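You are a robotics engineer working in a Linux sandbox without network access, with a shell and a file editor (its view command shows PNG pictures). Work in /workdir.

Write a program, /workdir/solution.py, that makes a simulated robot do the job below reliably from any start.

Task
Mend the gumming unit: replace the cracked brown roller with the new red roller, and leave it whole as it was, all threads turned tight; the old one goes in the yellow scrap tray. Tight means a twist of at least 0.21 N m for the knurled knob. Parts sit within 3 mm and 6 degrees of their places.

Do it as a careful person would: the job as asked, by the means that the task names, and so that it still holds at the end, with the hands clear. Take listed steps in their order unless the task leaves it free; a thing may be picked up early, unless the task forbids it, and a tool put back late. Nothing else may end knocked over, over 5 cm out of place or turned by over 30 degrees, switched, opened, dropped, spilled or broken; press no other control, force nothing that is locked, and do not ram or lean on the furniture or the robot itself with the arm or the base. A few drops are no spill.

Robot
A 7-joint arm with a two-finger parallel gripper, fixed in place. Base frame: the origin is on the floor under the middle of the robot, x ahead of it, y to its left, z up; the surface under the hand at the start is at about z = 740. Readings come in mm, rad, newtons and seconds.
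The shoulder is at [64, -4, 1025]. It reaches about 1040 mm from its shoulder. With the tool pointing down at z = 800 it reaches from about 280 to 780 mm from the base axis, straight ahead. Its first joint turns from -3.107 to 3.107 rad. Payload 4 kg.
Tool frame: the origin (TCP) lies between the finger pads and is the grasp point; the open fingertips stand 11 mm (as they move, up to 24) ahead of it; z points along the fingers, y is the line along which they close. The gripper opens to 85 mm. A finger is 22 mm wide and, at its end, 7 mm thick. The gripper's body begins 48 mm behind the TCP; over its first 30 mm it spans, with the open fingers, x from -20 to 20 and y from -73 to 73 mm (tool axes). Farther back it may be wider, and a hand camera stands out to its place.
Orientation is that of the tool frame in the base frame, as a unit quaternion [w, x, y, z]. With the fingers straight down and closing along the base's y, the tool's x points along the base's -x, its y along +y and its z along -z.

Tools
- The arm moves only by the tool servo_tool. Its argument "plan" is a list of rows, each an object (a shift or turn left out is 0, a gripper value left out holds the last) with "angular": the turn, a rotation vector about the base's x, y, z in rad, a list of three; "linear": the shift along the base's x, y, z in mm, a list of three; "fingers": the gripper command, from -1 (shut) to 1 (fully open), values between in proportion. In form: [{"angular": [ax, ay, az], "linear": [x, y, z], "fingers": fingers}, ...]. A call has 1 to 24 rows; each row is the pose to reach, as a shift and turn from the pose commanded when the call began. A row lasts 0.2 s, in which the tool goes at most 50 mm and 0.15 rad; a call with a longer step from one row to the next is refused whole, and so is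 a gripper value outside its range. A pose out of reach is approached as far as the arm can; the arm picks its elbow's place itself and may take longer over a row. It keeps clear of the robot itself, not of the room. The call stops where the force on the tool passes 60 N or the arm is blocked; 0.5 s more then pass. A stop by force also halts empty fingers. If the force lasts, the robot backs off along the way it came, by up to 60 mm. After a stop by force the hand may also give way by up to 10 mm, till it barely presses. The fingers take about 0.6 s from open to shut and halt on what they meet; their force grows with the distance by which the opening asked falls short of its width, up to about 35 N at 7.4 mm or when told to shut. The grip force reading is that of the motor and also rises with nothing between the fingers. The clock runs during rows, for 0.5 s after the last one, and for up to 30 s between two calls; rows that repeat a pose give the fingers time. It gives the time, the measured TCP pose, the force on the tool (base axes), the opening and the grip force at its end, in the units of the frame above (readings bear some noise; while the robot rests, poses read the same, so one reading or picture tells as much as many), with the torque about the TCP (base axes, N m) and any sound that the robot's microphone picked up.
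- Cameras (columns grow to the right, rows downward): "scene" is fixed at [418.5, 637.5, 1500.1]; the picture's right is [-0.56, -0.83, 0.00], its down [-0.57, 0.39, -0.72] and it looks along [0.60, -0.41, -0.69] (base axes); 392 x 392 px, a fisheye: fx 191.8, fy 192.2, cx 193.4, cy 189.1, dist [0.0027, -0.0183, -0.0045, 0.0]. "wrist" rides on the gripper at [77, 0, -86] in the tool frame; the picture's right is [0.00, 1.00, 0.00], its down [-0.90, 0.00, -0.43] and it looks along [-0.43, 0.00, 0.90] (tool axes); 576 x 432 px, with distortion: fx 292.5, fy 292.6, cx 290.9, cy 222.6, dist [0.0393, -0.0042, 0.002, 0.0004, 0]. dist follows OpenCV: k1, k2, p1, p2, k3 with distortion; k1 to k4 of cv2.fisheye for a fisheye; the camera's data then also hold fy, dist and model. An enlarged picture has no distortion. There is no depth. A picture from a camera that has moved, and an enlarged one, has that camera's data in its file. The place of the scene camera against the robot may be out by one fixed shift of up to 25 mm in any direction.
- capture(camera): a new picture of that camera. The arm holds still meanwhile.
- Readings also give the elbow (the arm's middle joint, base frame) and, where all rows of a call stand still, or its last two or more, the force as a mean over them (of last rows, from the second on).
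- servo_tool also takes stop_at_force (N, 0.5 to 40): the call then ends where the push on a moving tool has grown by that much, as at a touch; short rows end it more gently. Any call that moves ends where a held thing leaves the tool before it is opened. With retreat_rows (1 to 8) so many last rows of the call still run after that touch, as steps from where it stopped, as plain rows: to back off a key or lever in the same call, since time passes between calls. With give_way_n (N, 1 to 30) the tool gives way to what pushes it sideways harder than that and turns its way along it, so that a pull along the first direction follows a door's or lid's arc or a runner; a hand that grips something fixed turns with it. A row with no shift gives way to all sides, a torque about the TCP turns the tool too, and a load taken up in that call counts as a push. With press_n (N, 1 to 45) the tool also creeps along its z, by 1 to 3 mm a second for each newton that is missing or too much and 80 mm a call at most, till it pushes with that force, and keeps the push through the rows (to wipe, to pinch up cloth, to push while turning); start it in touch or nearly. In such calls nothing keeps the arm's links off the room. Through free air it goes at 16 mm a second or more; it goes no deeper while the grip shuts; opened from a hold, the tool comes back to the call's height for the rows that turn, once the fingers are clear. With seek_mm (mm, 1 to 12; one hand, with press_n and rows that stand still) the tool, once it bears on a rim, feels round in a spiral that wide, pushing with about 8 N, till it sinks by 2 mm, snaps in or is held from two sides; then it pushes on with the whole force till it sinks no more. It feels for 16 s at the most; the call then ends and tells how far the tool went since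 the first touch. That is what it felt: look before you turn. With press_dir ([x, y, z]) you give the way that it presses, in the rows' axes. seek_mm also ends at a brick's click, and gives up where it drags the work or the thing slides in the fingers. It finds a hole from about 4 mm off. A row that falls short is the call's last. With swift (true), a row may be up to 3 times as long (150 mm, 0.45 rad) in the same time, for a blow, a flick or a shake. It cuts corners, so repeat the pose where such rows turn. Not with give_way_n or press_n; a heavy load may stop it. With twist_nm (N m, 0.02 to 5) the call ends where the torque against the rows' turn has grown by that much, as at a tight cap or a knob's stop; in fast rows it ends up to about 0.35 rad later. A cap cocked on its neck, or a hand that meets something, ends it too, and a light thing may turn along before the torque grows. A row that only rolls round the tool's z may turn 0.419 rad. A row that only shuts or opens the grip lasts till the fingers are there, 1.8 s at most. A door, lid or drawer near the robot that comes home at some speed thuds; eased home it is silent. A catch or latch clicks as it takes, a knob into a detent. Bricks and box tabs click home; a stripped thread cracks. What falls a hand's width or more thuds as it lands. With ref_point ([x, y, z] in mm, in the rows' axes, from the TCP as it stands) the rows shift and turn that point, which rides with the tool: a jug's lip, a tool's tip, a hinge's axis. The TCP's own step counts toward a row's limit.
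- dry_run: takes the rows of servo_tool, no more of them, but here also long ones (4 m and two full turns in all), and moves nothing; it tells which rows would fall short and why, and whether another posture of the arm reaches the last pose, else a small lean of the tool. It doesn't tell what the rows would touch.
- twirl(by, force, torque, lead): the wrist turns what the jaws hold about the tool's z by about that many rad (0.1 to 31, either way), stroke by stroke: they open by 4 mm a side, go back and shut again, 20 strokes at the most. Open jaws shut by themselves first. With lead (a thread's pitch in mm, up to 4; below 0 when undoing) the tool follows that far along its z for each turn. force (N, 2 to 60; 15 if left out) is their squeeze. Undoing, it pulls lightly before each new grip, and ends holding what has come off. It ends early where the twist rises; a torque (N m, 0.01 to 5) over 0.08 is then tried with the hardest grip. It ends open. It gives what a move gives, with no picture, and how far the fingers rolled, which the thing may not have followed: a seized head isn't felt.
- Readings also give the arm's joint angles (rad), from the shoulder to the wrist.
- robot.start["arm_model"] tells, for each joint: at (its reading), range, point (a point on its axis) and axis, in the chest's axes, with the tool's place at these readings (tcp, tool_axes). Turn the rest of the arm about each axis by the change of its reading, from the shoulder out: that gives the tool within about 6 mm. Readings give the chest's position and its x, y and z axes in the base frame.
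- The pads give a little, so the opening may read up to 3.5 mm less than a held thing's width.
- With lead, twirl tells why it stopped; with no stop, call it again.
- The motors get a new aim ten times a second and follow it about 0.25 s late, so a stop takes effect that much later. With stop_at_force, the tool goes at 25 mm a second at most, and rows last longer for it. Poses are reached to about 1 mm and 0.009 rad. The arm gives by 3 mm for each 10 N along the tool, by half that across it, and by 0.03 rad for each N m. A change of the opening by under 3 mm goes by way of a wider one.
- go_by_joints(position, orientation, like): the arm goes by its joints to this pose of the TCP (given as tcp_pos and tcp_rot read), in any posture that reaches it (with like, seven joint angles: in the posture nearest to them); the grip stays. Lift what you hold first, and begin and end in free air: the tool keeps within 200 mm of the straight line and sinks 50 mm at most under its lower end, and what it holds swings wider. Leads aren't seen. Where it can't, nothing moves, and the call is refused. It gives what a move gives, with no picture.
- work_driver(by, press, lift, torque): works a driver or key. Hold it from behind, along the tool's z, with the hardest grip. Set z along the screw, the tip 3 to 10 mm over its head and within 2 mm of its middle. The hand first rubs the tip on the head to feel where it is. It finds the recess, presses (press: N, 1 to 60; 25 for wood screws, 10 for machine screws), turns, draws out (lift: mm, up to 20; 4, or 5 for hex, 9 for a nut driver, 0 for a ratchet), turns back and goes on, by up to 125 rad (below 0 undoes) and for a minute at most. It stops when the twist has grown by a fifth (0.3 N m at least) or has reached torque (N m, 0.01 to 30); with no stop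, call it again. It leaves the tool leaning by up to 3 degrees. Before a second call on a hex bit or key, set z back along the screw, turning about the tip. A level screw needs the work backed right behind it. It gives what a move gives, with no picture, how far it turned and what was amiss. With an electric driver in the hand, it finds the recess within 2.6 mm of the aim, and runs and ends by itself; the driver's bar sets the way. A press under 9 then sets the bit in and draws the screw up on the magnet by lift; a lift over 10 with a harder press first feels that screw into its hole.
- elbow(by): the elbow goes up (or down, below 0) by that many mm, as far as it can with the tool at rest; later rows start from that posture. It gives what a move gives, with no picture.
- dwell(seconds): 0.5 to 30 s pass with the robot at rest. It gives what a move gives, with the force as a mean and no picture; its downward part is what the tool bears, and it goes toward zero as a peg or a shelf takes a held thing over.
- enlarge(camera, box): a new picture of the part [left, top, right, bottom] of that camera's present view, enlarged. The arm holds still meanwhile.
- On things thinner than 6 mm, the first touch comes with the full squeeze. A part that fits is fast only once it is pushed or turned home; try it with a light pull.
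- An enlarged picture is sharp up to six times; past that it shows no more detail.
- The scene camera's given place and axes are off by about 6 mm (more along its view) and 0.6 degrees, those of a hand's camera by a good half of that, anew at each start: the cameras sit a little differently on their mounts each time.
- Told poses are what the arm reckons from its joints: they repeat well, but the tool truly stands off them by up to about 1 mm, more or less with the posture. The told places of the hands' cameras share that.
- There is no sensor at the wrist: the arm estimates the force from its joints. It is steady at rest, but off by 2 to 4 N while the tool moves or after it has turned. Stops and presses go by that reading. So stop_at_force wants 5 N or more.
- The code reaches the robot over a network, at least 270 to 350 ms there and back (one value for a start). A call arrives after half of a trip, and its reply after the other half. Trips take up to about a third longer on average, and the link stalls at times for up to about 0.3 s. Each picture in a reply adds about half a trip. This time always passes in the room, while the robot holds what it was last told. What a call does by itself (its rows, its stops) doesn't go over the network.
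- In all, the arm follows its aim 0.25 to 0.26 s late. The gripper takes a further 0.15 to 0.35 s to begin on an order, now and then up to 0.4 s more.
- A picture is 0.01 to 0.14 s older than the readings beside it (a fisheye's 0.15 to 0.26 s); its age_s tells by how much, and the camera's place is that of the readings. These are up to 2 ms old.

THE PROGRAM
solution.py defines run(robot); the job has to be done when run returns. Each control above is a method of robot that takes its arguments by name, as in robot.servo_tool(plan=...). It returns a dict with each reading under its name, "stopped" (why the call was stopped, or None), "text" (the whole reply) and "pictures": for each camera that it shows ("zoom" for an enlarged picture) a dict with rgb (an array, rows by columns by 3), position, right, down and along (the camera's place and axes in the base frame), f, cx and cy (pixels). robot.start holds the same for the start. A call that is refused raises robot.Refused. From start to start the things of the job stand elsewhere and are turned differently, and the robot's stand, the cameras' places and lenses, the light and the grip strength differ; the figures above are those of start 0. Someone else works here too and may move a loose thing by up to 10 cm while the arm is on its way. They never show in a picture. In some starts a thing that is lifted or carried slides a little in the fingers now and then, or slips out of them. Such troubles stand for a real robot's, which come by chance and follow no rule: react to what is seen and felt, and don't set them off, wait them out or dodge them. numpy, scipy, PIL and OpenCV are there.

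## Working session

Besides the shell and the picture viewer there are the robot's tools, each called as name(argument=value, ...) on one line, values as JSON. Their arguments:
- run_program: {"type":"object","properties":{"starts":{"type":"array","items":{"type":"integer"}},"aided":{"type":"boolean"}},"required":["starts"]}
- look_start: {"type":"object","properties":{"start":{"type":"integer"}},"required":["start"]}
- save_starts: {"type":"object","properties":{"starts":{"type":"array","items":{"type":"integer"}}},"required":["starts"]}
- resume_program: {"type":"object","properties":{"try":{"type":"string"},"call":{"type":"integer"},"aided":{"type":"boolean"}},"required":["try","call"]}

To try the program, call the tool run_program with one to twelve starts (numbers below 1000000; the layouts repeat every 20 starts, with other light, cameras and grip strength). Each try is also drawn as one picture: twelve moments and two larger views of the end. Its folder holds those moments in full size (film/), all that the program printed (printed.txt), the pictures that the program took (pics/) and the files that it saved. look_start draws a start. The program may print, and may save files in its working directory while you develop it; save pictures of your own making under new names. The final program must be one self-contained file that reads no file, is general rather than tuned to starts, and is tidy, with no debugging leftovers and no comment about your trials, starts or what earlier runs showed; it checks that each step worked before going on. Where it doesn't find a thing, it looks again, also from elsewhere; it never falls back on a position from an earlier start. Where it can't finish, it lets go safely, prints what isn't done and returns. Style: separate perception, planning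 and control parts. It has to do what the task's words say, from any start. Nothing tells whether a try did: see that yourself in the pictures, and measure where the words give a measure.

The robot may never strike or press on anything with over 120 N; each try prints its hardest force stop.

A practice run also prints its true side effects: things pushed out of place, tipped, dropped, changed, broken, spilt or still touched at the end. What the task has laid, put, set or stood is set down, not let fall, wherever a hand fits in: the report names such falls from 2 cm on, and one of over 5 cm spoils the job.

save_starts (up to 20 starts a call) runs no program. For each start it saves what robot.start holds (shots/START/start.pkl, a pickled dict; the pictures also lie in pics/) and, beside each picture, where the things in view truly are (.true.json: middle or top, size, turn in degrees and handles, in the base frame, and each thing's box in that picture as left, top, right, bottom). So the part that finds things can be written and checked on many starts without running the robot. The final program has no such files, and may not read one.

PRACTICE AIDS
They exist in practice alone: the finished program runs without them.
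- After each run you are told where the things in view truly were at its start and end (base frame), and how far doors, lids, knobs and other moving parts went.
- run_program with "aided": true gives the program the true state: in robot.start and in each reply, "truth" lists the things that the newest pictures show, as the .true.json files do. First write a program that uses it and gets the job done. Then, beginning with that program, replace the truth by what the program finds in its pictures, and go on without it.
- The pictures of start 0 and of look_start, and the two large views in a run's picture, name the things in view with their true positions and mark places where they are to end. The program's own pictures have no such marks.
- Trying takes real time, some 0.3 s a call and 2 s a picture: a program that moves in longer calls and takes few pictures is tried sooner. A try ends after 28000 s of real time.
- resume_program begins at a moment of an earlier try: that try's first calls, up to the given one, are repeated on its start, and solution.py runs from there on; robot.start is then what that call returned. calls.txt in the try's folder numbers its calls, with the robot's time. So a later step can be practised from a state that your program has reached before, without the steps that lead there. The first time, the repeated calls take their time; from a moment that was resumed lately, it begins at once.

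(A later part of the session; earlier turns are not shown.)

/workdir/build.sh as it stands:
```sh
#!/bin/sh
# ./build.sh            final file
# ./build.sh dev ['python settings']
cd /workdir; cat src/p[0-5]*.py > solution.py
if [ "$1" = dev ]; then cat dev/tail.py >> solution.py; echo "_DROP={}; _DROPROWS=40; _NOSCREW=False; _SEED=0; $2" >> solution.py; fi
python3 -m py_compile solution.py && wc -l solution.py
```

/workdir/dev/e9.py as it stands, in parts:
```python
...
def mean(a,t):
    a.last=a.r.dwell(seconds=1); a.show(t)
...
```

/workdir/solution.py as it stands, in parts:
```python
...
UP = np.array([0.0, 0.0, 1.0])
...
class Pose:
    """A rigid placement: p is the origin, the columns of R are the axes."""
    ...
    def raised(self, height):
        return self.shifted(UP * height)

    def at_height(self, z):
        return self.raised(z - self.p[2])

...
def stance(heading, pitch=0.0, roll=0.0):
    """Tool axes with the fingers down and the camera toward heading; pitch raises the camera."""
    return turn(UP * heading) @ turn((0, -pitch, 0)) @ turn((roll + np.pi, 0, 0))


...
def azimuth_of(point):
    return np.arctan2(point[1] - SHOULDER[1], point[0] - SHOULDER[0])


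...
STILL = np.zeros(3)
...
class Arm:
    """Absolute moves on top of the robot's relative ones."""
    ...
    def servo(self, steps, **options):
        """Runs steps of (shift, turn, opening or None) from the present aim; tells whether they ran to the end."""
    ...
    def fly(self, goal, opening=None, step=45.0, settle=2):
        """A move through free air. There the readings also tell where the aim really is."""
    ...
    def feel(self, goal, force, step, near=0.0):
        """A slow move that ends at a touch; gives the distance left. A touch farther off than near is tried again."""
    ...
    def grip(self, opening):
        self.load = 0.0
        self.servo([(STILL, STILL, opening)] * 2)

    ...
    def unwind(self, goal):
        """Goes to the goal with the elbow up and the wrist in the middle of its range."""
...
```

```bash
cd /workdir; for s in 7 4 13; do echo == $s; grep -B1 "> twirl" runs/026_start$s/log.txt | grep -v "^--" | cut -c1-260; grep "GAP\|SEATED\|GRIP" runs/026_start$s/log.txt | cut -c1-150; done
```

```text
== 7
  76.0 UNSCREW
 141.8   > twirl -31.41592653589793 0.8 0 [] []  -> [501.3, 15.2, 868.8] F [-0.4, 3.3, -0.7] Mz -0.64 w 42.0 j3/7 -1.147 2.887 ['fingers rolled: -13.09', 'strokes: 5']
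 214.8   > twirl -31.41592653589793 0.8 0 [] []  -> [500.8, 14.7, 869.9] F [-0.8, 1.7, 0.8] Mz -0.35 w 41.6 j3/7 -1.077 2.948 ['fingers rolled: -12.566', 'strokes: 5']
 285.9   > twirl -31.41592653589793 0.8 0 [] []  -> [501.9, 14.6, 876.5] F [0.9, 3.8, 0.6] Mz -0.45 w 28.0 j3/7 -1.129 2.93 ['fingers rolled: -12.566', 'strokes: 5', 'stopped: it has come off its thread and is still held']
 326.0 UNSCREW
 391.8   > twirl -31.41592653589793 0.8 0 [] []  -> [501.9, -194.1, 869.2] F [-2.5, 1.9, -0.2] Mz -0.47 w 41.2 j3/7 -1.058 2.998 ['fingers rolled: -13.439', 'strokes: 5']
 466.6   > twirl -31.41592653589793 0.8 0 [] []  -> [501.3, -194.1, 870.0] F [-0.4, 0.9, -1.7] Mz -0.43 w 40.7 j3/7 -1.04 3.004 ['fingers rolled: -12.566', 'strokes: 5']
 537.3   > twirl -31.41592653589793 0.8 0 [] []  -> [501.2, -194.8, 876.3] F [-0.6, 0.0, -0.8] Mz -0.47 w 26.7 j3/7 -1.038 2.995 ['fingers rolled: -12.566', 'strokes: 5', 'stopped: it has come off its thread and is still held']
 917.2   > servo   1 [-1.4  0.5 -0.7] [-0.01 -0.01 -0.  ]  -> [499.5, -195.3, 873.1] F [-0.5, -0.6, -0.2] Mz -0.11 w 42.4 j3/7 0.276 -0.185 
 968.2   > twirl 12.566370614359172 0.36 0 [] []  -> [502.2, -195.2, 879.6] F [-0.2, 3.1, -1.7] Mz -0.58 w 40.7 j3/7 1.052 -2.885 ['fingers rolled: 12.566', 'strokes: 5']
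 969.2   > servo   1 [-2.5 -0.6 -8. ] [ 0.01 -0.01  0.  ]  -> [499.0, -196.7, 871.3] F [1.0, 2.2, -0.1] Mz -0.61 w 40.7 j3/7 1.038 -2.859 
1029.2   > twirl 12.566370614359172 0.36 0 [] []  -> [501.5, -195.4, 877.7] F [0.4, 3.3, -0.6] Mz -0.53 w 40.7 j3/7 1.037 -2.894 ['fingers rolled: 12.566', 'strokes: 5']
1030.3   > servo   1 [-1.8 -0.4 -8.1] [0.01 0.   0.  ]  -> [499.1, -195.8, 868.5] F [-0.4, 2.5, -1.9] Mz -0.48 w 40.7 j3/7 1.023 -2.876 
1090.6   > twirl 12.566370614359172 0.36 0 [] []  -> [502.0, -195.6, 874.3] F [-1.4, 2.1, 0.1] Mz -0.63 w 39.6 j3/7 1.037 -2.904 ['fingers rolled: 12.566', 'strokes: 5']
1091.6   > servo   1 [-2.3 -0.2 -6.7] [ 0.02 -0.01  0.  ]  -> [498.9, -195.8, 866.9] F [-1.0, 2.1, 0.4] Mz -0.62 w 39.6 j3/7 1.019 -2.875 
1114.5   > twirl 12.566370614359172 0.36 0 [] []  -> [501.4, -194.5, 867.9] F [-0.4, 1.5, -0.7] Mz 0.01 w 40.7 j3/7 0.3 -0.524 ['fingers rolled: 0.017', 'strokes: 2', 'stopped: the twist at the wrist rose to the torque asked for']
1115.6   > servo   1 [-1.7 -1.3 -0.3] [ 0. -0.  0.]  -> [498.9, -196.5, 867.7] F [-1.3, 2.1, 0.2] Mz -0.04 w 40.7 j3/7 0.298 -0.513 
1127.8   > twirl 12.566370614359172 0.36 0 [] []  -> [501.5, -195.2, 868.3] F [0.5, 0.8, 0.7] Mz 0.07 w 40.7 j3/7 0.337 -0.635 ['fingers rolled: 0.017', 'strokes: 2', 'stopped: the twist at the wrist rose to the torque asked for']
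1173.7   > servo   1 [-0.8 -0.6 -2.6] [-0.    0.01 -0.  ]  -> [500.0, 12.2, 874.7] F [1.0, -1.6, 1.7] Mz -0.14 w 41.6 j3/7 -0.01 -0.01 
1224.4   > twirl 12.566370614359172 0.36 0 [] []  -> [501.2, 14.0, 879.5] F [0.3, 0.3, -1.5] Mz -0.71 w 41.2 j3/7 0.862 -2.646 ['fingers rolled: 12.566', 'strokes: 5']
1225.4   > servo   1 [-0.9 -2.1 -7.3] [0.01 0.01 0.  ]  -> [499.9, 12.4, 871.2] F [-1.5, 0.3, -0.4] Mz -0.48 w 41.2 j3/7 0.845 -2.62 
1285.2   > twirl 12.566370614359172 0.36 0 [] []  -> [501.6, 14.2, 877.7] F [0.6, 1.3, -0.9] Mz -0.63 w 40.7 j3/7 0.855 -2.634 ['fingers rolled: 12.566', 'strokes: 5']
1286.2   > servo   1 [-1.3 -2.3 -7.5] [-0.    0.01  0.  ]  -> [500.3, 11.8, 870.1] F [1.0, 0.6, -0.4] Mz -0.63 w 40.7 j3/7 0.845 -2.62 
1345.8   > twirl 12.566370614359172 0.36 0 [] []  -> [501.9, 14.7, 875.7] F [-0.5, 0.7, -2.6] Mz -0.63 w 40.7 j3/7 0.859 -2.632 ['fingers rolled: 12.566', 'strokes: 5']
1346.8   > servo   1 [-1.6 -2.8 -7.5] [-0.    0.01  0.  ]  -> [500.0, 11.8, 868.0] F [0.5, 0.6, -0.5] Mz -0.51 w 40.7 j3/7 0.85 -2.618 
1370.6   > twirl 12.566370614359172 0.36 0 [] []  -> [500.4, 14.7, 868.7] F [-0.9, 1.2, 0.1] Mz -0.12 w 40.7 j3/7 0.148 -0.445 ['fingers rolled: 0.14', 'strokes: 2', 'stopped: the twist at the wrist rose to the torque asked for']
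1371.6   > servo   1 [-0.1 -2.8 -0.5] [ 0. -0. -0.]  -> [500.4, 12.3, 867.9] F [-0.4, 0.1, 0.7] Mz -0.2 w 40.7 j3/7 0.147 -0.435 
1383.9   > twirl 12.566370614359172 0.36 0 [] []  -> [501.4, 14.4, 869.0] F [0.4, 0.7, -1.4] Mz -0.09 w 40.7 j3/7 0.155 -0.464 ['fingers rolled: 0.017', 'strokes: 2', 'stopped: the twist at the wrist rose to the torque asked for']
 296.2 GRIP [-1.54  0.62 -1.33] r[-0. -5.  0.] aim-pose [ 0.06 -0.1   0.15] r[-3. -0. -2.]
 305.1 GAP 0.83 left knob
 547.0 GRIP [-2.14  0.57 -1.66] r[ -0. -15.   0.] aim-pose [ 0.08 -0.25 -0.35] r[-0.  2. -0.]
 555.8 GAP 0.67 right knob
 581.0 GRIP [-0.68  0.55  0.19] r[ -0. -11. -10.] aim-pose [-0.1   0.23  0.13] r[1. 3. 3.]
 589.7 GAP 0.60 left keeper
 615.1 GRIP [-0.63  0.53  0.23] r[  0.  -4. -10.] aim-pose [-0.08 -0.36 -0.47] r[ 0. -0.  0.]
 624.1 GAP 0.98 right keeper
 654.6 GRIP [-1.24  0.51 -1.22] r[ 0. 13. -3.] aim-pose [ 0.24 -0.04  0.35] r[-1. -4.  1.]
 663.4 GAP 1.17 blue roller
 698.2 GRIP [-0.97  0.72 -1.98] r[ 0.  5. -7.] aim-pose [ 0.23 -0.17  0.07] r[1. 1. 2.]
 707.5 GAP 1.74 brown roller
 733.6 GRIP [-1.55  0.49  0.05] r[0. 4. 1.] aim-pose [-0.02 -0.16 -0.08] r[ 2.  1. -0.]
 749.4 GAP 0.35 red roller
 752.4 CHECK_SEATED red roller
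 755.6 SEATED red roller [-0.17 -0.37 -0.79]
 774.1 GRIP [-1.09  0.51 -0.65] r[ 0.  5. -5.] aim-pose [-0.2  -0.18 -0.13] r[ 2.  2. -1.]
 784.4 GAP 2.71 blue roller
 791.6 GRIP [-1.95  0.53 -0.51] r[ -0.  63. -10.] aim-pose [-0.16 -0.16 -0.11] r[ 3.  2. -4.]
 802.0 GAP -0.65 blue roller
 804.9 CHECK_SEATED blue roller
 807.7 SEATED blue roller [ 0.42 -0.38 -0.81]
 827.4 GRIP [-0.66  0.51  0.23] r[  0.  -1. -17.] aim-pose [ 0.16 -0.32  0.2 ] r[ 0. -1.  1.]
 835.1 GAP 24.05 right keeper
 838.7 GRIP [-0.32  0.51  0.18] r[  0. -23. -16.] aim-pose [-0.89  0.43 -0.07] r[ 1.  0. -0.]
 847.5 GAP -0.69 right keeper
 850.3 CHECK_SEATED right keeper
 852.8 SEATED right keeper [ 0.18 -0.1   0.02]
 873.2 GRIP [-0.11  0.54  0.2 ] r[ -0.   6. -16.] aim-pose [-0.26  0.01  0.07] r[-1.  1. -4.]
 884.2 GAP 0.74 left keeper
 887.0 CHECK_SEATED left keeper
 889.5 SEATED left keeper [ 0.4  -0.05  0.38]
 908.3 GRIP [-1.43  0.53  0.23] r[0. 7. 0.] aim-pose [ 0.08 -0.3   0.13] r[ 1. -1. -4.]
 914.6 GAP 0.51 right knob
1129.0 CHECK_SEATED right knob
1132.1 SEATED right knob [0.1  0.38 0.09]
1153.9 GRIP [-0.91  0.54  0.53] r[-0. -2. -0.] aim-pose [ 0.3   0.32 -0.13] r[ 3. -4.  1.]
1162.0 GAP 3.96 left knob
1165.6 GRIP [-0.85  0.56  0.15] r[ 0. -9. -0.] aim-pose [-0.29  0.05  0.53] r[-1.  1.  0.]
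1171.3 GAP 2.39 left knob
1385.1 CHECK_SEATED left knob
1388.1 SEATED left knob [-0.11  0.4  -0.68]
== 4
  75.3 UNSCREW
 152.7   > twirl -31.41592653589793 0.8 0 [] []  -> [553.2, 15.8, 870.9] F [3.9, 4.5, -1.2] Mz 0.01 w 41.7 j3/7 -1.037 2.979 ['fingers rolled: -16.232', 'strokes: 6']
 223.4   > twirl -31.41592653589793 0.8 0 [] []  -> [553.6, 15.3, 874.1] F [3.4, 5.5, -1.0] Mz 0.02 w 41.7 j3/7 -1.031 3.011 ['fingers rolled: -12.566', 'strokes: 5']
 274.9   > twirl -31.41592653589793 0.8 0 [] []  -> [552.5, 15.8, 880.7] F [3.8, 4.5, -3.0] Mz -0.07 w 28.1 j3/7 -1.087 2.978 ['fingers rolled: -9.425', 'strokes: 4', 'stopped: it has come off its thread and is still held']
 321.8 UNSCREW
 384.1   > twirl -31.41592653589793 0.8 0 [] []  -> [553.6, -194.7, 869.0] F [1.6, 3.5, -0.7] Mz 0.13 w 41.1 j3/7 -0.819 2.941 ['fingers rolled: -13.265', 'strokes: 5']
 454.6   > twirl -31.41592653589793 0.8 0 [] []  -> [552.9, -194.8, 872.1] F [2.9, 2.8, -0.1] Mz 0.11 w 41.1 j3/7 -0.787 2.965 ['fingers rolled: -12.566', 'strokes: 5']
 522.6   > twirl -31.41592653589793 0.8 0 [] []  -> [553.6, -193.9, 879.1] F [3.5, 2.1, -1.4] Mz 0.27 w 27.2 j3/7 -0.771 2.976 ['fingers rolled: -12.566', 'strokes: 5', 'stopped: it has come off its thread and is still held']
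 898.4   > servo   1 [ 0.6  0.2 -0.6] [ 0. -0.  0.]  -> [553.2, -195.0, 873.8] F [-1.5, 0.0, 0.7] Mz 0.07 w 41.7 j3/7 0.351 -0.202 
 959.0   > twirl 12.566370614359172 0.36 0 [] []  -> [552.8, -194.5, 871.5] F [0.3, 0.7, -0.1] Mz 0.1 w 40.8 j3/7 0.225 -0.272 ['fingers rolled: 12.566', 'strokes: 6']
 960.1   > servo   1 [ 0.4 -0.8 -0.3] [-0.01  0.01 -0.  ]  -> [553.1, -195.5, 871.9] F [0.1, 0.6, 0.6] Mz 0.16 w 40.8 j3/7 0.225 -0.271 
1020.8   > twirl 12.566370614359172 0.36 0 [] []  -> [552.7, -194.6, 870.0] F [-1.4, 0.4, -0.5] Mz 0.04 w 40.8 j3/7 0.192 -0.3 ['fingers rolled: 12.566', 'strokes: 6']
1021.8   > servo   1 [ 0.5 -0.7 -0.8] [-0.01 -0.    0.  ]  -> [553.7, -195.0, 869.0] F [-0.7, 0.1, -0.5] Mz 0.04 w 40.8 j3/7 0.194 -0.3 
1083.7   > twirl 12.566370614359172 0.36 0 [] []  -> [553.2, -195.0, 867.2] F [-1.5, -1.1, -0.1] Mz 0.0 w 40.5 j3/7 0.176 -0.295 ['fingers rolled: 12.566', 'strokes: 6']
1084.7   > servo   1 [ 0.  -0.3  0. ] [-0.02  0.02 -0.  ]  -> [553.0, -195.3, 867.3] F [-1.2, 0.5, -0.2] Mz -0.1 w 40.5 j3/7 0.188 -0.316 
1097.6   > twirl 12.566370614359172 0.36 0 [] []  -> [553.4, -194.8, 867.3] F [-1.5, 0.0, -1.2] Mz 0.06 w 40.5 j3/7 0.3 -0.675 ['fingers rolled: 0.192', 'strokes: 2', 'stopped: the twist at the wrist rose to the torque asked for']
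1098.7   > servo   1 [-0.2 -0.5 -0.1] [-0. -0. -0.]  -> [553.4, -194.8, 867.3] F [-1.4, -0.1, -0.9] Mz 0.07 w 40.5 j3/7 0.3 -0.675 
1110.8   > twirl 12.566370614359172 0.36 0 [] []  -> [553.4, -194.7, 867.4] F [-3.0, -0.5, 0.1] Mz 0.18 w 40.5 j3/7 0.312 -0.717 ['fingers rolled: 0.035', 'strokes: 2', 'stopped: the twist at the wrist rose to the torque asked for']
1143.3   > servo   1 [ 0.9  0.5 -0.2] [-0. -0.  0.]  -> [553.2, 14.3, 873.7] F [-0.8, -2.1, -0.6] Mz -0.16 w 42.0 j3/7 -0.031 -0.04 
1194.3   > twirl 12.566370614359172 0.36 0 [] []  -> [553.1, 15.1, 872.4] F [3.9, 3.5, -1.4] Mz -0.14 w 41.1 j3/7 0.808 -2.667 ['fingers rolled: 12.566', 'strokes: 5']
1195.4   > servo   1 [-0.  -0.4 -0.8] [-0.01  0.01 -0.  ]  -> [553.6, 14.1, 871.4] F [3.4, 4.1, -1.0] Mz -0.06 w 41.1 j3/7 0.812 -2.677 
1256.2   > twirl 12.566370614359172 0.36 0 [] []  -> [552.6, 15.2, 870.9] F [4.0, 3.3, -0.2] Mz -0.08 w 40.8 j3/7 0.813 -2.669 ['fingers rolled: 12.566', 'strokes: 5']
1257.2   > servo   1 [ 0.5 -0.5 -1.3] [-0.01 -0.01  0.  ]  -> [552.8, 14.8, 870.3] F [4.0, 3.5, 1.0] Mz -0.01 w 40.8 j3/7 0.819 -2.674 
1318.5   > twirl 12.566370614359172 0.36 0 [] []  -> [553.3, 15.5, 869.0] F [2.8, 2.1, -2.0] Mz -0.11 w 40.8 j3/7 0.833 -2.681 ['fingers rolled: 12.566', 'strokes: 5']
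1319.6   > servo   1 [-0.2 -0.8 -1.4] [ 0.01 -0.   -0.  ]  -> [553.2, 14.3, 867.9] F [3.2, 2.7, -1.6] Mz -0.08 w 40.8 j3/7 0.826 -2.665 
1342.3   > twirl 12.566370614359172 0.36 0 [] []  -> [552.8, 15.6, 867.7] F [-0.4, -2.1, 0.2] Mz -0.08 w 40.5 j3/7 0.103 -0.356 ['fingers rolled: 0.297', 'strokes: 2', 'stopped: the twist at the wrist rose to the torque asked for']
1343.4   > servo   1 [ 0.3 -0.9 -0.1] [ 0. -0.  0.]  -> [553.0, 14.6, 867.8] F [-0.8, -2.3, 0.2] Mz -0.04 w 40.5 j3/7 0.103 -0.354 
1355.5   > twirl 12.566370614359172 0.36 0 [] []  -> [553.3, 15.2, 867.9] F [0.2, 0.5, 0.8] Mz -0.05 w 40.5 j3/7 0.122 -0.421 ['fingers rolled: 0.017', 'strokes: 2', 'stopped: the twist at the wrist rose to the torque asked for']
 532.0 GRIP [ 1.07 -0.52  0.29] r[ 0. -8.  0.] aim-pose [-0.    0.08 -0.35] r[-0.  1. -1.]
 541.1 GAP -0.31 right knob
 567.7 GRIP [ 0.83 -0.51  0.05] r[ 0. -4.  2.] aim-pose [-0.02  0.53 -0.2 ] r[ 1.  0. -4.]
 577.0 GAP 0.35 left keeper
 603.1 GRIP [ 1.22 -0.5  -0.51] r[ 0. -5. -3.] aim-pose [-0.11 -0.39  0.33] r[-3.  1.  3.]
 612.1 GAP 0.17 right keeper
 643.4 GRIP [ 1.44 -0.56 -0.63] r[ 0. -5.  1.] aim-pose [ 0.11 -0.41  0.45] r[ 2. -1. -1.]
 652.3 GAP -0.08 blue roller
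 685.9 GRIP [ 0.45 -0.46  0.71] r[-0.  8. -1.] aim-pose [-0.32 -0.09  0.11] r[-1. -1.  3.]
 695.3 GAP 2.18 brown roller
 721.9 GRIP [ 0.68 -0.54  0.42] r[ 0. -6.  2.] aim-pose [0.29 0.09 0.09] r[-3. -0. -2.]
 736.9 GAP -0.04 red roller
 740.9 CHECK_SEATED red roller
 744.0 SEATED red roller [ 0.11 -0.24 -0.45]
 767.4 GRIP [ 1.58 -0.57 -0.48] r[ 0. -5. -3.] aim-pose [-0.24 -0.37  0.21] r[ 1.  2. -1.]
 776.6 GAP 0.27 blue roller
 779.7 CHECK_SEATED blue roller
 787.9 SEATED blue roller [ 0.38 -0.76 -0.43]
 808.0 GRIP [ 0.47 -0.53  0.73] r[-0. -9. -1.] aim-pose [ 0.18 -0.57 -0.13] r[-0.  1.  2.]
 817.2 GAP 0.26 right keeper
 820.1 CHECK_SEATED right keeper
 822.6 SEATED right keeper [-0.12 -0.14 -0.08]
 840.7 GRIP [ 0.98 -0.51 -0.41] r[-0.  0.  1.] aim-pose [-0.08  0.2   0.07] r[1. 3. 2.]
 849.7 GAP 14.18 left keeper
 853.9 GRIP [ 1.   -0.51 -0.45] r[0. 0. 0.] aim-pose [-0.19  0.35  0.4 ] r[ 0. -3. -4.]
 864.9 GAP 0.11 left keeper
 867.8 CHECK_SEATED left keeper
 870.4 SEATED left keeper [-0.28 -0.02  0.08]
 889.3 GRIP [ 0.17 -0.55  0.27] r[-0. -2.  0.] aim-pose [-0.18 -0.25  0.33] r[-3. -0. -1.]
 895.6 GAP 0.31 right knob
1112.0 CHECK_SEATED right knob
1116.3 SEATED right knob [0.08 0.08 0.15]
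1134.8 GRIP [ 0.8  -0.57  0.32] r[0. 3. 0.] aim-pose [ 0.12 -0.02 -0.13] r[ 1. -0. -1.]
1140.6 GAP -0.08 left knob
1356.7 CHECK_SEATED left knob
1359.8 SEATED left knob [0.09 0.15 0.1 ]
== 13
  73.7 UNSCREW
 151.3   > twirl -31.41592653589793 0.8 0 [] []  -> [450.8, 472.2, 871.7] F [2.3, 1.4, -4.3] Mz -0.23 w 41.5 j3/7 -0.801 2.819 ['fingers rolled: -15.882', 'strokes: 6']
 224.6   > twirl -31.41592653589793 0.8 0 [] []  -> [451.2, 472.2, 874.2] F [3.3, 0.5, -5.1] Mz -0.32 w 41.5 j3/7 -0.803 2.836 ['fingers rolled: -12.566', 'strokes: 5']
 276.8   > twirl -31.41592653589793 0.8 0 [] []  -> [451.0, 471.6, 881.0] F [4.0, 1.3, -5.3] Mz -0.34 w 28.1 j3/7 -0.803 2.845 ['fingers rolled: -9.425', 'strokes: 4', 'stopped: it has come off its thread and is still held']
 317.1 UNSCREW
 394.2   > twirl -31.41592653589793 0.8 0 [] []  -> [599.4, 323.8, 870.2] F [3.7, 0.6, -3.9] Mz -0.25 w 41.5 j3/7 -0.67 2.735 ['fingers rolled: -15.359', 'strokes: 6']
 464.8   > twirl -31.41592653589793 0.8 0 [] []  -> [599.8, 324.0, 872.4] F [3.1, 2.2, -2.8] Mz -0.31 w 41.5 j3/7 -0.667 2.733 ['fingers rolled: -12.566', 'strokes: 5']
 534.5   > twirl -31.41592653589793 0.8 0 [] []  -> [599.3, 324.0, 879.1] F [4.0, 1.5, -4.2] Mz -0.36 w 28.1 j3/7 -0.681 2.738 ['fingers rolled: -12.566', 'strokes: 5', 'stopped: it has come off its thread and is still held']
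 903.6   > servo   1 [ 0.1  0.  -0.2] [-0.01  0.01 -0.  ]  -> [599.1, 323.2, 873.8] F [1.1, 0.9, 0.6] Mz -0.02 w 42.8 j3/7 -0.119 0.192 
 954.5   > twirl 12.566370614359172 0.36 0 [] []  -> [599.7, 323.7, 872.4] F [2.6, 0.0, -2.6] Mz -0.04 w 41.5 j3/7 0.529 -2.648 ['fingers rolled: 12.566', 'strokes: 5']
 955.6   > servo   1 [-0.9 -0.2 -0.8] [-0.01 -0.01  0.  ]  -> [598.8, 324.0, 871.2] F [2.4, 0.3, -1.7] Mz -0.05 w 41.5 j3/7 0.534 -2.651 
1016.1   > twirl 12.566370614359172 0.36 0 [] []  -> [599.7, 323.9, 870.2] F [0.7, 0.3, -1.0] Mz 0.0 w 41.5 j3/7 0.522 -2.653 ['fingers rolled: 12.566', 'strokes: 5']
1017.2   > servo   1 [-0.9 -0.4 -0.6] [ 0.   -0.01  0.  ]  -> [598.8, 323.8, 869.1] F [2.5, -1.5, -1.8] Mz -0.04 w 41.5 j3/7 0.524 -2.651 
1077.5   > twirl 12.566370614359172 0.36 0 [] []  -> [599.4, 323.7, 868.5] F [2.2, 0.4, -2.4] Mz -0.02 w 41.5 j3/7 0.525 -2.66 ['fingers rolled: 12.566', 'strokes: 5']
1078.6   > servo   1 [-0.6 -0.2 -0.9] [ 0.01 -0.   -0.  ]  -> [599.4, 323.6, 867.4] F [2.1, -0.6, -1.6] Mz -0.06 w 41.5 j3/7 0.522 -2.655 
1101.8   > twirl 12.566370614359172 0.36 0 [] []  -> [599.6, 323.7, 867.2] F [0.1, 0.0, -0.2] Mz -0.03 w 41.5 j3/7 -0.058 -0.274 ['fingers rolled: 0.192', 'strokes: 2', 'stopped: the twist at the wrist rose to the torque asked for']
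1102.9   > servo   1 [-0.8 -0.2  0.4] [0. 0. 0.]  -> [599.2, 323.6, 868.1] F [0.2, 0.0, -1.3] Mz -0.02 w 41.5 j3/7 -0.058 -0.274 
1116.2   > twirl 12.566370614359172 0.36 0 [] []  -> [599.5, 323.5, 867.1] F [0.4, 0.3, -0.9] Mz -0.03 w 41.2 j3/7 0.021 -0.59 ['fingers rolled: 0.367', 'strokes: 2', 'stopped: the twist at the wrist rose to the torque asked for']
1149.2   > servo   1 [0.5 0.5 0.7] [-0.01  0.   -0.  ]  -> [450.2, 472.0, 873.9] F [-0.8, -0.4, -0.2] Mz 0.04 w 42.4 j3/7 -0.178 -0.176 
1211.1   > twirl 12.566370614359172 0.36 0 [] []  -> [450.7, 471.8, 872.3] F [-0.9, -1.4, -1.9] Mz 0.14 w 41.5 j3/7 -0.166 -0.18 ['fingers rolled: 12.566', 'strokes: 6']
1212.1   > servo   1 [-0.4  0.1 -0.8] [ 0. -0. -0.]  -> [450.4, 471.9, 871.2] F [-0.8, -1.0, -0.2] Mz 0.03 w 41.5 j3/7 -0.169 -0.176 
1273.6   > twirl 12.566370614359172 0.36 0 [] []  -> [450.8, 472.0, 870.5] F [-1.7, 0.2, 0.2] Mz -0.03 w 41.5 j3/7 -0.164 -0.19 ['fingers rolled: 12.566', 'strokes: 6']
1274.6   > servo   1 [-0.5 -0.1 -1. ] [ 0.   -0.01  0.  ]  -> [450.0, 471.8, 868.5] F [-1.9, 0.3, 0.4] Mz 0.06 w 41.5 j3/7 -0.164 -0.192 
1335.2   > twirl 12.566370614359172 0.36 0 [] []  -> [451.2, 471.8, 867.4] F [-1.3, 0.8, -1.3] Mz 0.01 w 41.5 j3/7 -0.173 -0.178 ['fingers rolled: 12.566', 'strokes: 6']
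1336.4   > servo   1 [-0.9  0.1  0.1] [-0.01 -0.01  0.  ]  -> [450.3, 471.6, 867.2] F [-1.8, -0.9, 0.1] Mz 0.06 w 41.5 j3/7 -0.166 -0.187 
1349.5   > twirl 12.566370614359172 0.36 0 [] []  -> [450.0, 471.8, 867.3] F [-0.6, 1.0, 0.8] Mz 0.12 w 41.5 j3/7 -0.052 -0.609 ['fingers rolled: 0.192', 'strokes: 2', 'stopped: the twist at the wrist rose to the torque asked for']
1350.6   > servo   1 [0.3 0.1 0.2] [-0. -0. -0.]  -> [450.0, 471.8, 867.3] F [-0.9, 1.2, 0.9] Mz 0.11 w 41.5 j3/7 -0.052 -0.609 
1363.7   > twirl 12.566370614359172 0.36 0 [] []  -> [450.1, 472.1, 867.0] F [-1.2, 0.4, 0.1] Mz 0.02 w 41.2 j3/7 0.021 -0.888 ['fingers rolled: 0.035', 'strokes: 2', 'stopped: the twist at the wrist rose to the torque asked for']
 286.7 GRIP [-0.55  0.08  2.4 ] r[-0. -5.  0.] aim-pose [ 0.18  0.18 -0.15] r[ 0.  0. -4.]
 295.9 GAP 0.07 left knob
 543.8 GRIP [-0.03  0.14  0.4 ] r[0. 7. 0.] aim-pose [ 0.31 -0.2  -0.2 ] r[ 1.  0. -1.]
 553.3 GAP 0.16 right knob
 579.8 GRIP [ 0.26  0.05 -0.07] r[-0. -3. -1.] aim-pose [0.02 0.17 0.07] r[ 3. -0. -2.]
 589.2 GAP 0.34 left keeper
 615.9 GRIP [ 0.87  0.02 -0.44] r[-0. -6. -3.] aim-pose [ 0.18 -0.02 -0.07] r[-1. -2.  2.]
 625.1 GAP -0.20 right keeper
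 657.4 GRIP [ 0.22 -0.02  0.  ] r[-0. -2. -1.] aim-pose [0.2  0.07 0.06] r[ 1. -1. -0.]
 666.6 GAP 0.07 blue roller
 703.5 GRIP [ 1.    0.16 -2.96] r[ -0. -32.  -4.] aim-pose [-0.08 -0.33 -0.18] r[-3.  0.  1.]
 714.9 GAP 1.92 brown roller
 743.3 GRIP [ 1.12 -0.03 -1.08] r[-0. -9.  1.] aim-pose [0.28 0.36 0.37] r[-1. -1.  2.]
 758.0 GAP -0.04 red roller
 761.1 CHECK_SEATED red roller
 769.6 SEATED red roller [ 0.03 -0.5  -0.49]
 789.7 GRIP [ 0.25 -0.01 -0.18] r[-0. -1.  1.] aim-pose [0.27 0.04 0.15] r[-2. -1. -0.]
 799.0 GAP 0.08 blue roller
 801.9 CHECK_SEATED blue roller
 804.9 SEATED blue roller [ 0.47  0.03 -0.37]
 824.7 GRIP [0.62 0.04 0.16] r[-0. -4. -1.] aim-pose [ 0.28  0.05 -0.53] r[ 2.  1. -0.]
 833.9 GAP 0.17 right keeper
 836.9 CHECK_SEATED right keeper
 839.6 SEATED right keeper [-0.37  0.26 -0.04]
 858.4 GRIP [ 0.73  0.01 -0.06] r[-0. -2. -1.] aim-pose [-0.45  0.28  0.4 ] r[ 1. -1.  1.]
 869.4 GAP 0.37 left keeper
 872.2 CHECK_SEATED left keeper
 874.9 SEATED left keeper [ 0.01 -0.06  0.11]
 894.2 GRIP [0.03 0.03 0.61] r[-0. -8.  0.] aim-pose [-0.06 -0.11  0.13] r[-1.  1. -1.]
 900.8 GAP -0.42 right knob
1117.4 CHECK_SEATED right knob
1121.1 SEATED right knob [ 0.09 -0.01  0.06]
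1140.4 GRIP [ 0.79  0.07 -0.33] r[-0. -6.  0.] aim-pose [-0.22  0.23 -0.13] r[ 3.  4. -2.]
1146.5 GAP -0.36 left knob
1365.0 CHECK_SEATED left knob
1368.5 SEATED left knob [0.08 0.03 0.17]
```

View /workdir/runs/026_start7/film.png

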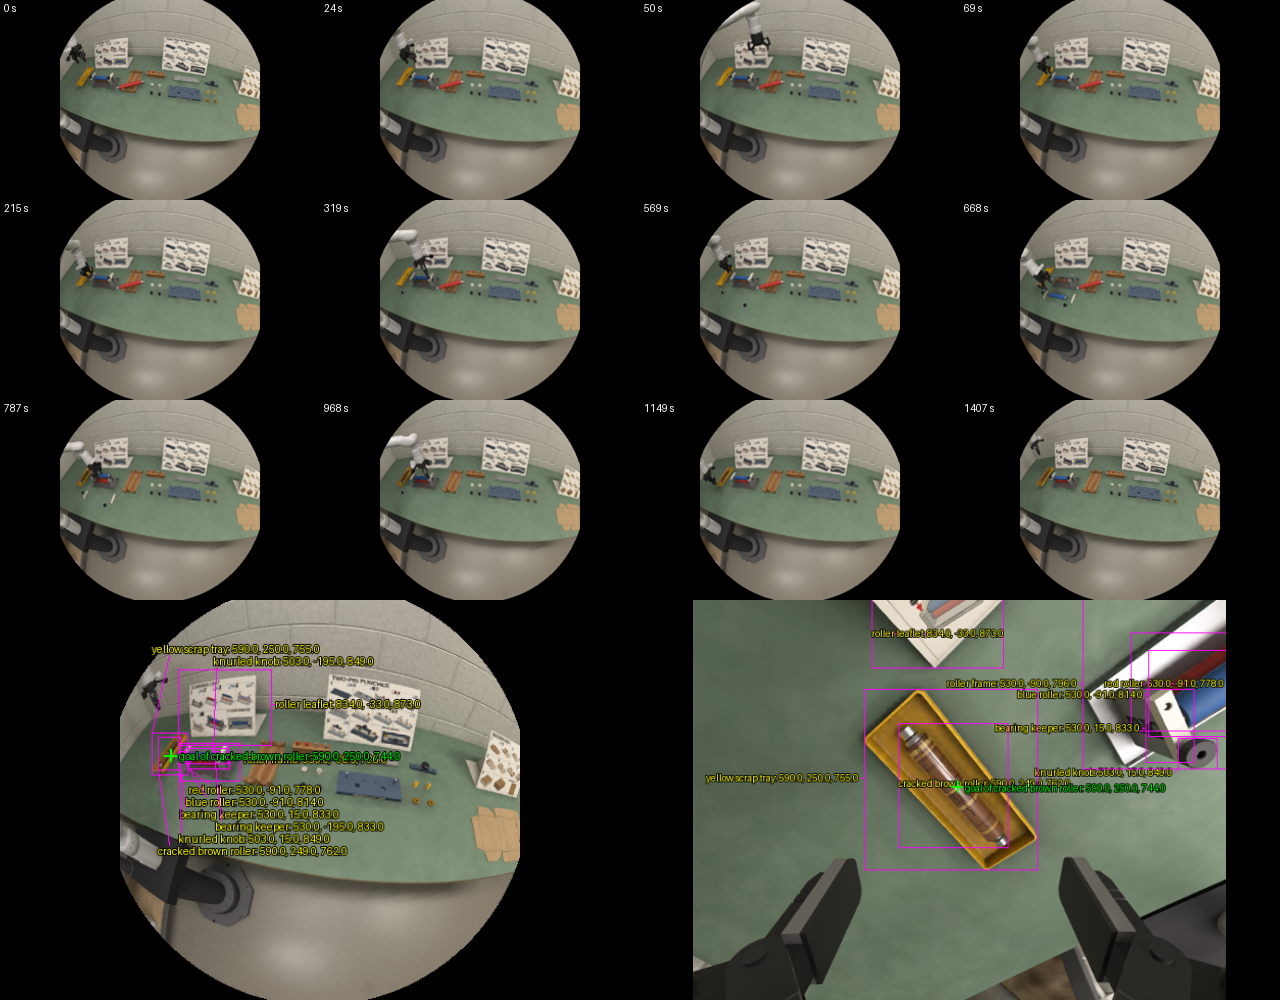

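```bash
cd /workdir && sed -n 70,130p runs/015_start4/solution.py | cut -c1-220; grep -v "^    T" runs/015_start4/printed.txt | cut -c1-170 | head -50; tail -5 runs/026_start7/calls.txt; grep -n STATE runs/026_start7/log.txt | tail -3
```

```text
        r=s.r.capture(camera='wrist'); return r['pictures']['wrist']
    def zoom(s,box,cam='wrist'):
        return s.r.enlarge(camera=cam,box=list(box))['pictures']['zoom']
    def zoomat(s,c,P,w):
        u,v=proj(c,P); h=w*0.75
        u=np.clip(u,w/2,576-w/2); v=np.clip(v,h/2,432-h/2)
        return s.zoom([int(u-w/2),int(v-h/2),int(u+w/2),int(v+h/2)])
R0=Rz(np.pi)@DOWN
def yaw(a): return Rot.from_matrix(a.R@R0.T).as_rotvec()[2]
def run(robot):
    a=Arm(robot)
    for i in range(3):
        a.last=robot.twirl(by=14,force=30,torque=0.3,lead=1); a.show('twirl');  a.truth('knob','frame')
        if a.last['stopped']: break
    a.sync(); a.roll(yaw(a)); a.move([553,15,865.5],R0,hold=1)
    for k in range(3): a.last=robot.dwell(seconds=0.5); a.show('open')
    a.grip(-1); a.show('shut'); a.truth('knob')
    for k in range(16):
        a.roll(0.02 if k<10 else 0.1,hold=2); print(round(yaw(a),3),end=' '); a.show('')
        if k%3==2: a.truth('knob','frame')
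    a.grip(fing(38)); a.show('released'); a.truth('knob','frame')
twirl t 672.9 p [552.7, 15.2, 863.7] F [-1.0, 1.0, -0.7] M [-0.17, -0.2, 0.16] w 40.5 g 0.0 stop the twist at the wrist rose to the torque asked for j7 -1.578
     >> ['fingers rolled: 9.25', 'strokes: 5', 'stopped: the twist at the wrist rose to the torque asked for']
open t 678.3 p [552.6, 15.0, 865.3] F [-1.7, -2.3, 0.5] M [0.6, -0.16, 0.05] w 40.5 g 0.0 stop  j7 -0.529
open t 679.6 p [552.6, 15.0, 865.2] F [-1.5, -2.3, 0.7] M [0.62, -0.17, 0.03] w 40.5 g 0.1 stop  j7 -0.529
open t 681.0 p [552.5, 15.0, 865.2] F [-1.5, -2.4, 0.7] M [0.59, -0.14, 0.01] w 40.5 g 0.0 stop  j7 -0.529
shut t 682.8 p [552.4, 15.3, 866.2] F [-2.7, 1.2, -0.1] M [0.32, -0.55, 0.13] w 27.5 g 39.6 stop  j7 -0.532
-0.008  t 684.8 p [552.4, 15.3, 866.2] F [-2.8, -1.4, 1.9] M [0.6, -0.36, 0.32] w 27.5 g 39.9 stop  j7 -0.541
-0.026  t 686.2 p [552.4, 15.3, 866.2] F [-2.5, -2.5, 4.3] M [0.7, -0.31, 0.32] w 27.5 g 39.9 stop  j7 -0.557
-0.048  t 687.7 p [552.4, 15.3, 866.2] F [-2.3, -1.6, 3.3] M [0.4, -0.42, 0.37] w 27.5 g 39.9 stop  j7 -0.574
-0.066  t 689.6 p [552.4, 15.3, 866.1] F [-3.4, -0.3, 4.0] M [0.41, -0.4, 0.18] w 27.5 g 40.3 stop  j7 -0.59
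-0.088  t 691.1 p [552.4, 15.3, 866.1] F [-3.5, -2.4, 2.8] M [0.57, -0.37, 0.02] w 27.5 g 40.0 stop  j7 -0.606
-0.104  t 692.5 p [552.3, 15.3, 866.1] F [-4.1, 0.9, 1.3] M [0.47, -0.26, 0.22] w 27.5 g 40.3 stop  j7 -0.62
-0.126  t 694.5 p [552.3, 15.2, 866.1] F [-3.8, 1.0, 2.2] M [0.52, -0.21, 0.13] w 27.5 g 39.7 stop  j7 -0.634
-0.144  t 695.9 p [552.4, 15.3, 866.0] F [-2.6, 1.5, 1.1] M [0.45, -0.18, 0.33] w 27.5 g 40.1 stop  j7 -0.653
-0.166  t 697.3 p [552.3, 15.3, 866.0] F [-2.7, 0.9, 2.3] M [0.67, -0.22, 0.31] w 27.5 g 40.0 stop  j7 -0.667
-0.188  t 699.3 p [552.4, 15.3, 865.9] F [-3.2, -0.5, 2.3] M [0.79, -0.24, 0.17] w 28.1 g 39.6 stop  j7 -0.684
-0.289  t 700.7 p [552.5, 15.3, 865.8] F [-2.1, -0.4, 0.0] M [0.43, -0.33, 0.35] w 28.1 g 40.2 stop  j7 -0.768
-0.399  t 702.2 p [553.0, 15.2, 865.7] F [-0.4, -0.5, 0.0] M [0.18, -0.03, 0.13] w 27.5 g 39.9 stop  j7 -0.86
-0.497  t 704.2 p [553.0, 15.2, 865.7] F [-1.1, -0.7, 0.6] M [0.41, -0.2, 0.16] w 26.9 g 39.9 stop  j7 -0.956
-0.588  t 705.6 p [553.0, 15.2, 865.7] F [-2.1, -3.1, 1.2] M [0.57, -0.51, 0.49] w 26.9 g 39.7 stop  j7 -1.03
-0.683  t 707.0 p [553.0, 15.1, 865.7] F [-1.6, -2.1, 0.4] M [0.64, -0.6, 0.58] w 26.9 g 40.0 stop  j7 -1.108
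-0.784  t 709.0 p [552.9, 15.1, 865.6] F [-1.1, -2.3, 0.6] M [0.38, 0.27, 0.46] w 26.9 g 39.8 stop  j7 -1.19
released t 710.6 p [552.9, 15.1, 865.7] F [-1.4, -1.3, 0.2] M [0.44, -0.01, 0.13] w 38.4 g 0.0 stop  j7 -1.201
338 1398.8 s enlarge
339 1403.4 s servo_tool
340 1403.7 s enlarge
341 1405.6 s servo_tool
342 1406.7 s servo_tool
447:1132.1 STATE 292
507:1388.1 STATE 332
523:1403.4 STATE 340
```

```bash
cd /workdir && for r in 018* 020_start0 022_start2; do for d in runs/$r; do echo == $d; ls $d | tr '\n' ' '; cut -c1-170 $d/printed.txt | head -50; done; done 2>/dev/null | head -150; ls runs | tr '\n' ' '
```

```text
== runs/018_start4
calls.txt film film.png log.txt pics printed.txt solution.py views.pkl put the brown roller in the scrap tray: there is no room for the hand
put the brown roller in the scrap tray: there is no room for the hand
put the brown roller in the scrap tray: there is no room for the hand
put the brown roller in the scrap tray: there is no room for the hand
put the brown roller in the scrap tray: there is no room for the hand
Not done: put the brown roller in the scrap tray; fit the red roller; fit the blue roller; fit the right keeper; fit the left keeper; fit the right knob; fit the left kno
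== runs/020_start0
calls.txt film film.png pics printed.txt solution.py open Mz -0.10 yaw -22.0 shut Mz -0.16 w 26.7 yaw -22.0 0.04:0.40/-23.0 0.08:0.41/-25.0 0.12:0.43/-27.0 0.16:0.48/-29.0 0.20:0.53/-30.0 0.24:0.23/-31.0 0.28:0.34/-31.0 0.3
== runs/022_start2
calls.txt film film.png printed.txt solution.py 738.6 [398.9, 561.8, 873.4] [1.1, 0.4, -1.1] stopped in row 5: the force on the tool changed by as much as was asked; the commanded pose now lies on the row's line, as fa
8 741.1 [399.3, 562.3, 864.1] [-0.8, -0.8, -0.2] None
002_start1 003_start4 004_start4 005_start4 006_start4 007_start4 008_start4 009_start4 010_start4 014_start4 015_start4 016_start0 016_start1 016_start2 016_start3 016_start4 016_start5 016_start6 016_start7 016_start8 016_start9 017_start10 017_start11 017_start12 017_start13 017_start14 017_start15 017_start16 017_start17 017_start18 017_start19 018_start4 019_start0 019_start10 019_start13 019_start17 019_start3 019_start4 020_start0 021_start10 021_start13 021_start2 021_start4 021_start5 021_start8 022_start2 023_start1 023_start11 023_start12 023_start14 023_start15 023_start6 023_start7 023_start9 024_start9 025_start20 025_start23 025_start31 025_start32 025_start35 025_start36 025_start38 025_start7 026_start13 026_start4 026_start7 
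```

```bash
cd /workdir && cat runs/020_start0/printed.txt; tail -32 runs/020_start0/solution.py | cut -c1-240; grep -n -A8 "SCREW_HOME" runs/019_start0/log.txt | cut -c1-100 | head -3; grep "twirl" runs/019_start0/log.txt | cut -c1-250
```

```text
open Mz -0.10 yaw -22.0 shut Mz -0.16 w 26.7 yaw -22.0 0.04:0.40/-23.0 0.08:0.41/-25.0 0.12:0.43/-27.0 0.16:0.48/-29.0 0.20:0.53/-30.0 0.24:0.23/-31.0 0.28:0.34/-31.0 0.32:0.36/-32.0 0.36:0.16/-32.0 0.40:0.18/-33.0 0.44:0.09/-33.0 0.48:0.12/-33.0 0.52:0.00/-33.0 0.56:-0.12/-34.0
import numpy as np
def run(robot):
    r=robot.start
    def row(a=0,f=None):
        d={"linear":[0,0,0],"angular":[0,0,a]}
        if f is not None: d["fingers"]=f
        return d
    def yaw():
        t=robot.capture(camera="wrist")["truth"]
        ks=[k for k in t if 'knob' in k['name']]
        k=min(ks,key=lambda k:np.hypot(k['centre'][0]-r['tcp_pos'][0],k['centre'][1]-r['tcp_pos'][1]))
        return k['yaw']
    # wind the wrist back a little with open fingers, then probe in the tightening direction
    robot.servo_tool(plan=[row(0.3),row(0.6),row(0.9),row(0.9)])
    o=robot.servo_tool(plan=[row(-0.1),row(-0.2),row(-0.3),row(-0.3),row(-0.3)]); base=o['moment'][2]
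    out=['open Mz %.2f yaw %s'%(base,yaw())]
    o=robot.servo_tool(plan=[row(0,-1)]*3); out.append('shut Mz %.2f w %.1f yaw %s'%(o['moment'][2],o['gripper_width'],yaw()))
    for i in range(14):
        o=robot.servo_tool(plan=[row(-0.02),row(-0.04),row(-0.04),row(-0.04)])
        out.append('%.2f:%.2f/%s'%(0.04*(i+1),o['moment'][2]-base,yaw()))
    print(' '.join(out))
402: 654.5 SCREW_HOME right knob
403- 659.5   > servo 13 [ 0.5  0.  -0.5] [ 0.03 -0.    2.9 ]  -> [552.9, -144.1, 873.1] F [-0.2, -1.
404- 664.0   > servo 12 [0. 0. 0.] [-0.05  0.   -4.7 ] {'twist_nm': 0.45} -> [552.9, -144.7, 872.1] 
 772.4   > twirl 0 [] []  -> [552.9, -144.6, 867.4] F [1.0, -1.1, 1.6] Mz -0.18 w 41.5 j3/7 0.452 -1.859 ['fingers rolled: 5.253', 'strokes: 4', 'stopped: the twist at the wrist rose to the torque asked for']
 786.0   > twirl 0 [] []  -> [553.4, -144.5, 867.4] F [1.8, 0.3, 3.1] Mz -0.22 w 41.5 j3/7 0.581 -2.255 ['fingers rolled: 0.367', 'strokes: 2', 'stopped: the twist at the wrist rose to the torque asked for']
 942.5   > twirl 0 [] []  -> [552.6, 65.6, 867.4] F [0.7, -0.2, 1.5] Mz 0.17 w 41.5 j3/7 0.475 -1.887 ['fingers rolled: 5.253', 'strokes: 4', 'stopped: the twist at the wrist rose to the torque asked for']
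 954.5   > twirl 0 [] []  -> [552.4, 65.4, 867.2] F [0.6, -0.3, 0.9] Mz 0.13 w 41.5 j3/7 0.494 -1.943 ['fingers rolled: 0.035', 'strokes: 2', 'stopped: the twist at the wrist rose to the torque asked for']
```

```bash
cd /workdir && ./build.sh && cat > dev/probe.py <<'E'

def run(robot):
    arm=Arm(robot); arm.fly(arm.aim.at_height(1050),opening=42)
    for p in _PTS:
        p=np.array(p,float); arm.unwind(Pose(p+UP*120,stance(azimuth_of(p))))
        arm.fly(Pose(p+UP*40,stance(azimuth_of(p)))); arm.feel(Pose(p,stance(azimuth_of(p))),7,5)
        def yaw():
            ks=[k for k in robot.capture(camera="wrist")["truth"] if 'knob' in k['name']]
            return min(ks,key=lambda k:np.hypot(k['centre'][0]-p[0],k['centre'][1]-p[1]))['yaw']
        def mz(): return np.mean([robot.dwell(seconds=0.5)['moment'][2] for _ in range(4)])
        arm.servo([(STILL,UP*a,None) for a in (0.1,0.2,0.2)]); arm.servo([(STILL,-UP*a,None) for a in (0.1,0.2,0.2,0.2)])
        base=mz(); out=['open Mz %.2f yaw %s'%(base,yaw())]
        arm.grip(0); out.append('shut %.2f w %.1f yaw %s'%(mz()-base,arm.opening,yaw()))
        for i in range(9):
            arm.servo([(STILL,-UP*a,None) for a in (0.01,0.02,0.02,0.02)])
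            out.append('%.2f:%.2f/%s'%(0.02*(i+1),mz()-base,yaw()))
        print(' '.join(out)); arm.grip(42); arm.fly(arm.aim.raised(100))
E
cat dev/probe.py >> solution.py; echo "_PTS=[(501.5,-195.2,868.3),(501.4,14.4,869.0)]" >> solution.py
```

```text
1712 solution.py
```

resume_program(try="026_start7", call=342, aided=true)

```text
start 7: the program ran to its end; ended at 1596 s after 145 calls; force stops 0; side effects: none; picture: runs/027_start7/film.png
truly, at the start (base frame, mm): red roller middle [526.0, -358.0, 764.0], turned -65.0 degrees; blue roller middle [530.0, -90.0, 814.0], turned -90.0 degrees; bearing keeper middle [530.0, 15.0, 833.0], turned -90.0 degrees; bearing keeper middle [530.0, -195.0, 833.0], turned -90.0 degrees; knurled knob middle [503.0, 15.0, 849.0], turned -90.0 degrees; knurled knob middle [503.0, -195.0, 849.0], turned -90.0 degrees; cracked brown roller middle [530.0, -90.0, 778.0], turned -90.0 degrees; scrap top [590.0, 250.0, 744.0], turned -90.0 degrees; roller frame middle [530.0, -90.0, 796.0], turned -90.0 degrees; roller leaflet middle [834.0, -33.0, 873.0], turned -88.0 degrees
truly, at the end (base frame, mm): red roller middle [530.0, -91.0, 778.0], turned -90.0 degrees; blue roller middle [530.0, -91.0, 814.0], turned -90.0 degrees; bearing keeper middle [530.0, 15.0, 833.0], turned -90.0 degrees; bearing keeper middle [530.0, -195.0, 833.0], turned -90.0 degrees; knurled knob middle [503.0, 15.0, 849.0], turned 32.0 degrees; knurled knob middle [503.0, -195.0, 849.0], turned 109.0 degrees; cracked brown roller middle [590.0, 249.0, 762.0], turned -180.0 degrees; scrap top [590.0, 250.0, 744.0], turned -90.0 degrees; roller frame middle [530.0, -90.0, 796.0], turned -90.0 degrees; yellow scrap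 tray middle [590.0, 250.0, 755.0], turned -90.0 degrees; roller leaflet middle [834.0, -33.0, 873.0], turned -88.0 degrees; roller cradle middle [578.0, -360.0, 755.0], turned 0.0 degrees
open Mz 0.05 yaw 108.0 shut 0.02 w 27.6 yaw 108.0 0.02:-0.03/108.0 0.04:-0.07/108.0 0.06:-0.04/108.0 0.08:-0.13/108.0 0.10:-0.01/109.0 0.12:-0.04/109.0 0.14:-0.16/110.0 0.16:-0.12/110.0 0.18:-0.01/109.0
open Mz 0.10 yaw 41.0 shut 0.16 w 26.7 yaw 41.0 0.02:0.16/40.0 0.04:0.02/39.0 0.06:-0.02/38.0 0.08:0.28/37.0 0.10:0.09/36.0 0.12:0.23/35.0 0.14:0.15/34.0 0.16:0.19/33.0 0.18:0.04/33.0
```

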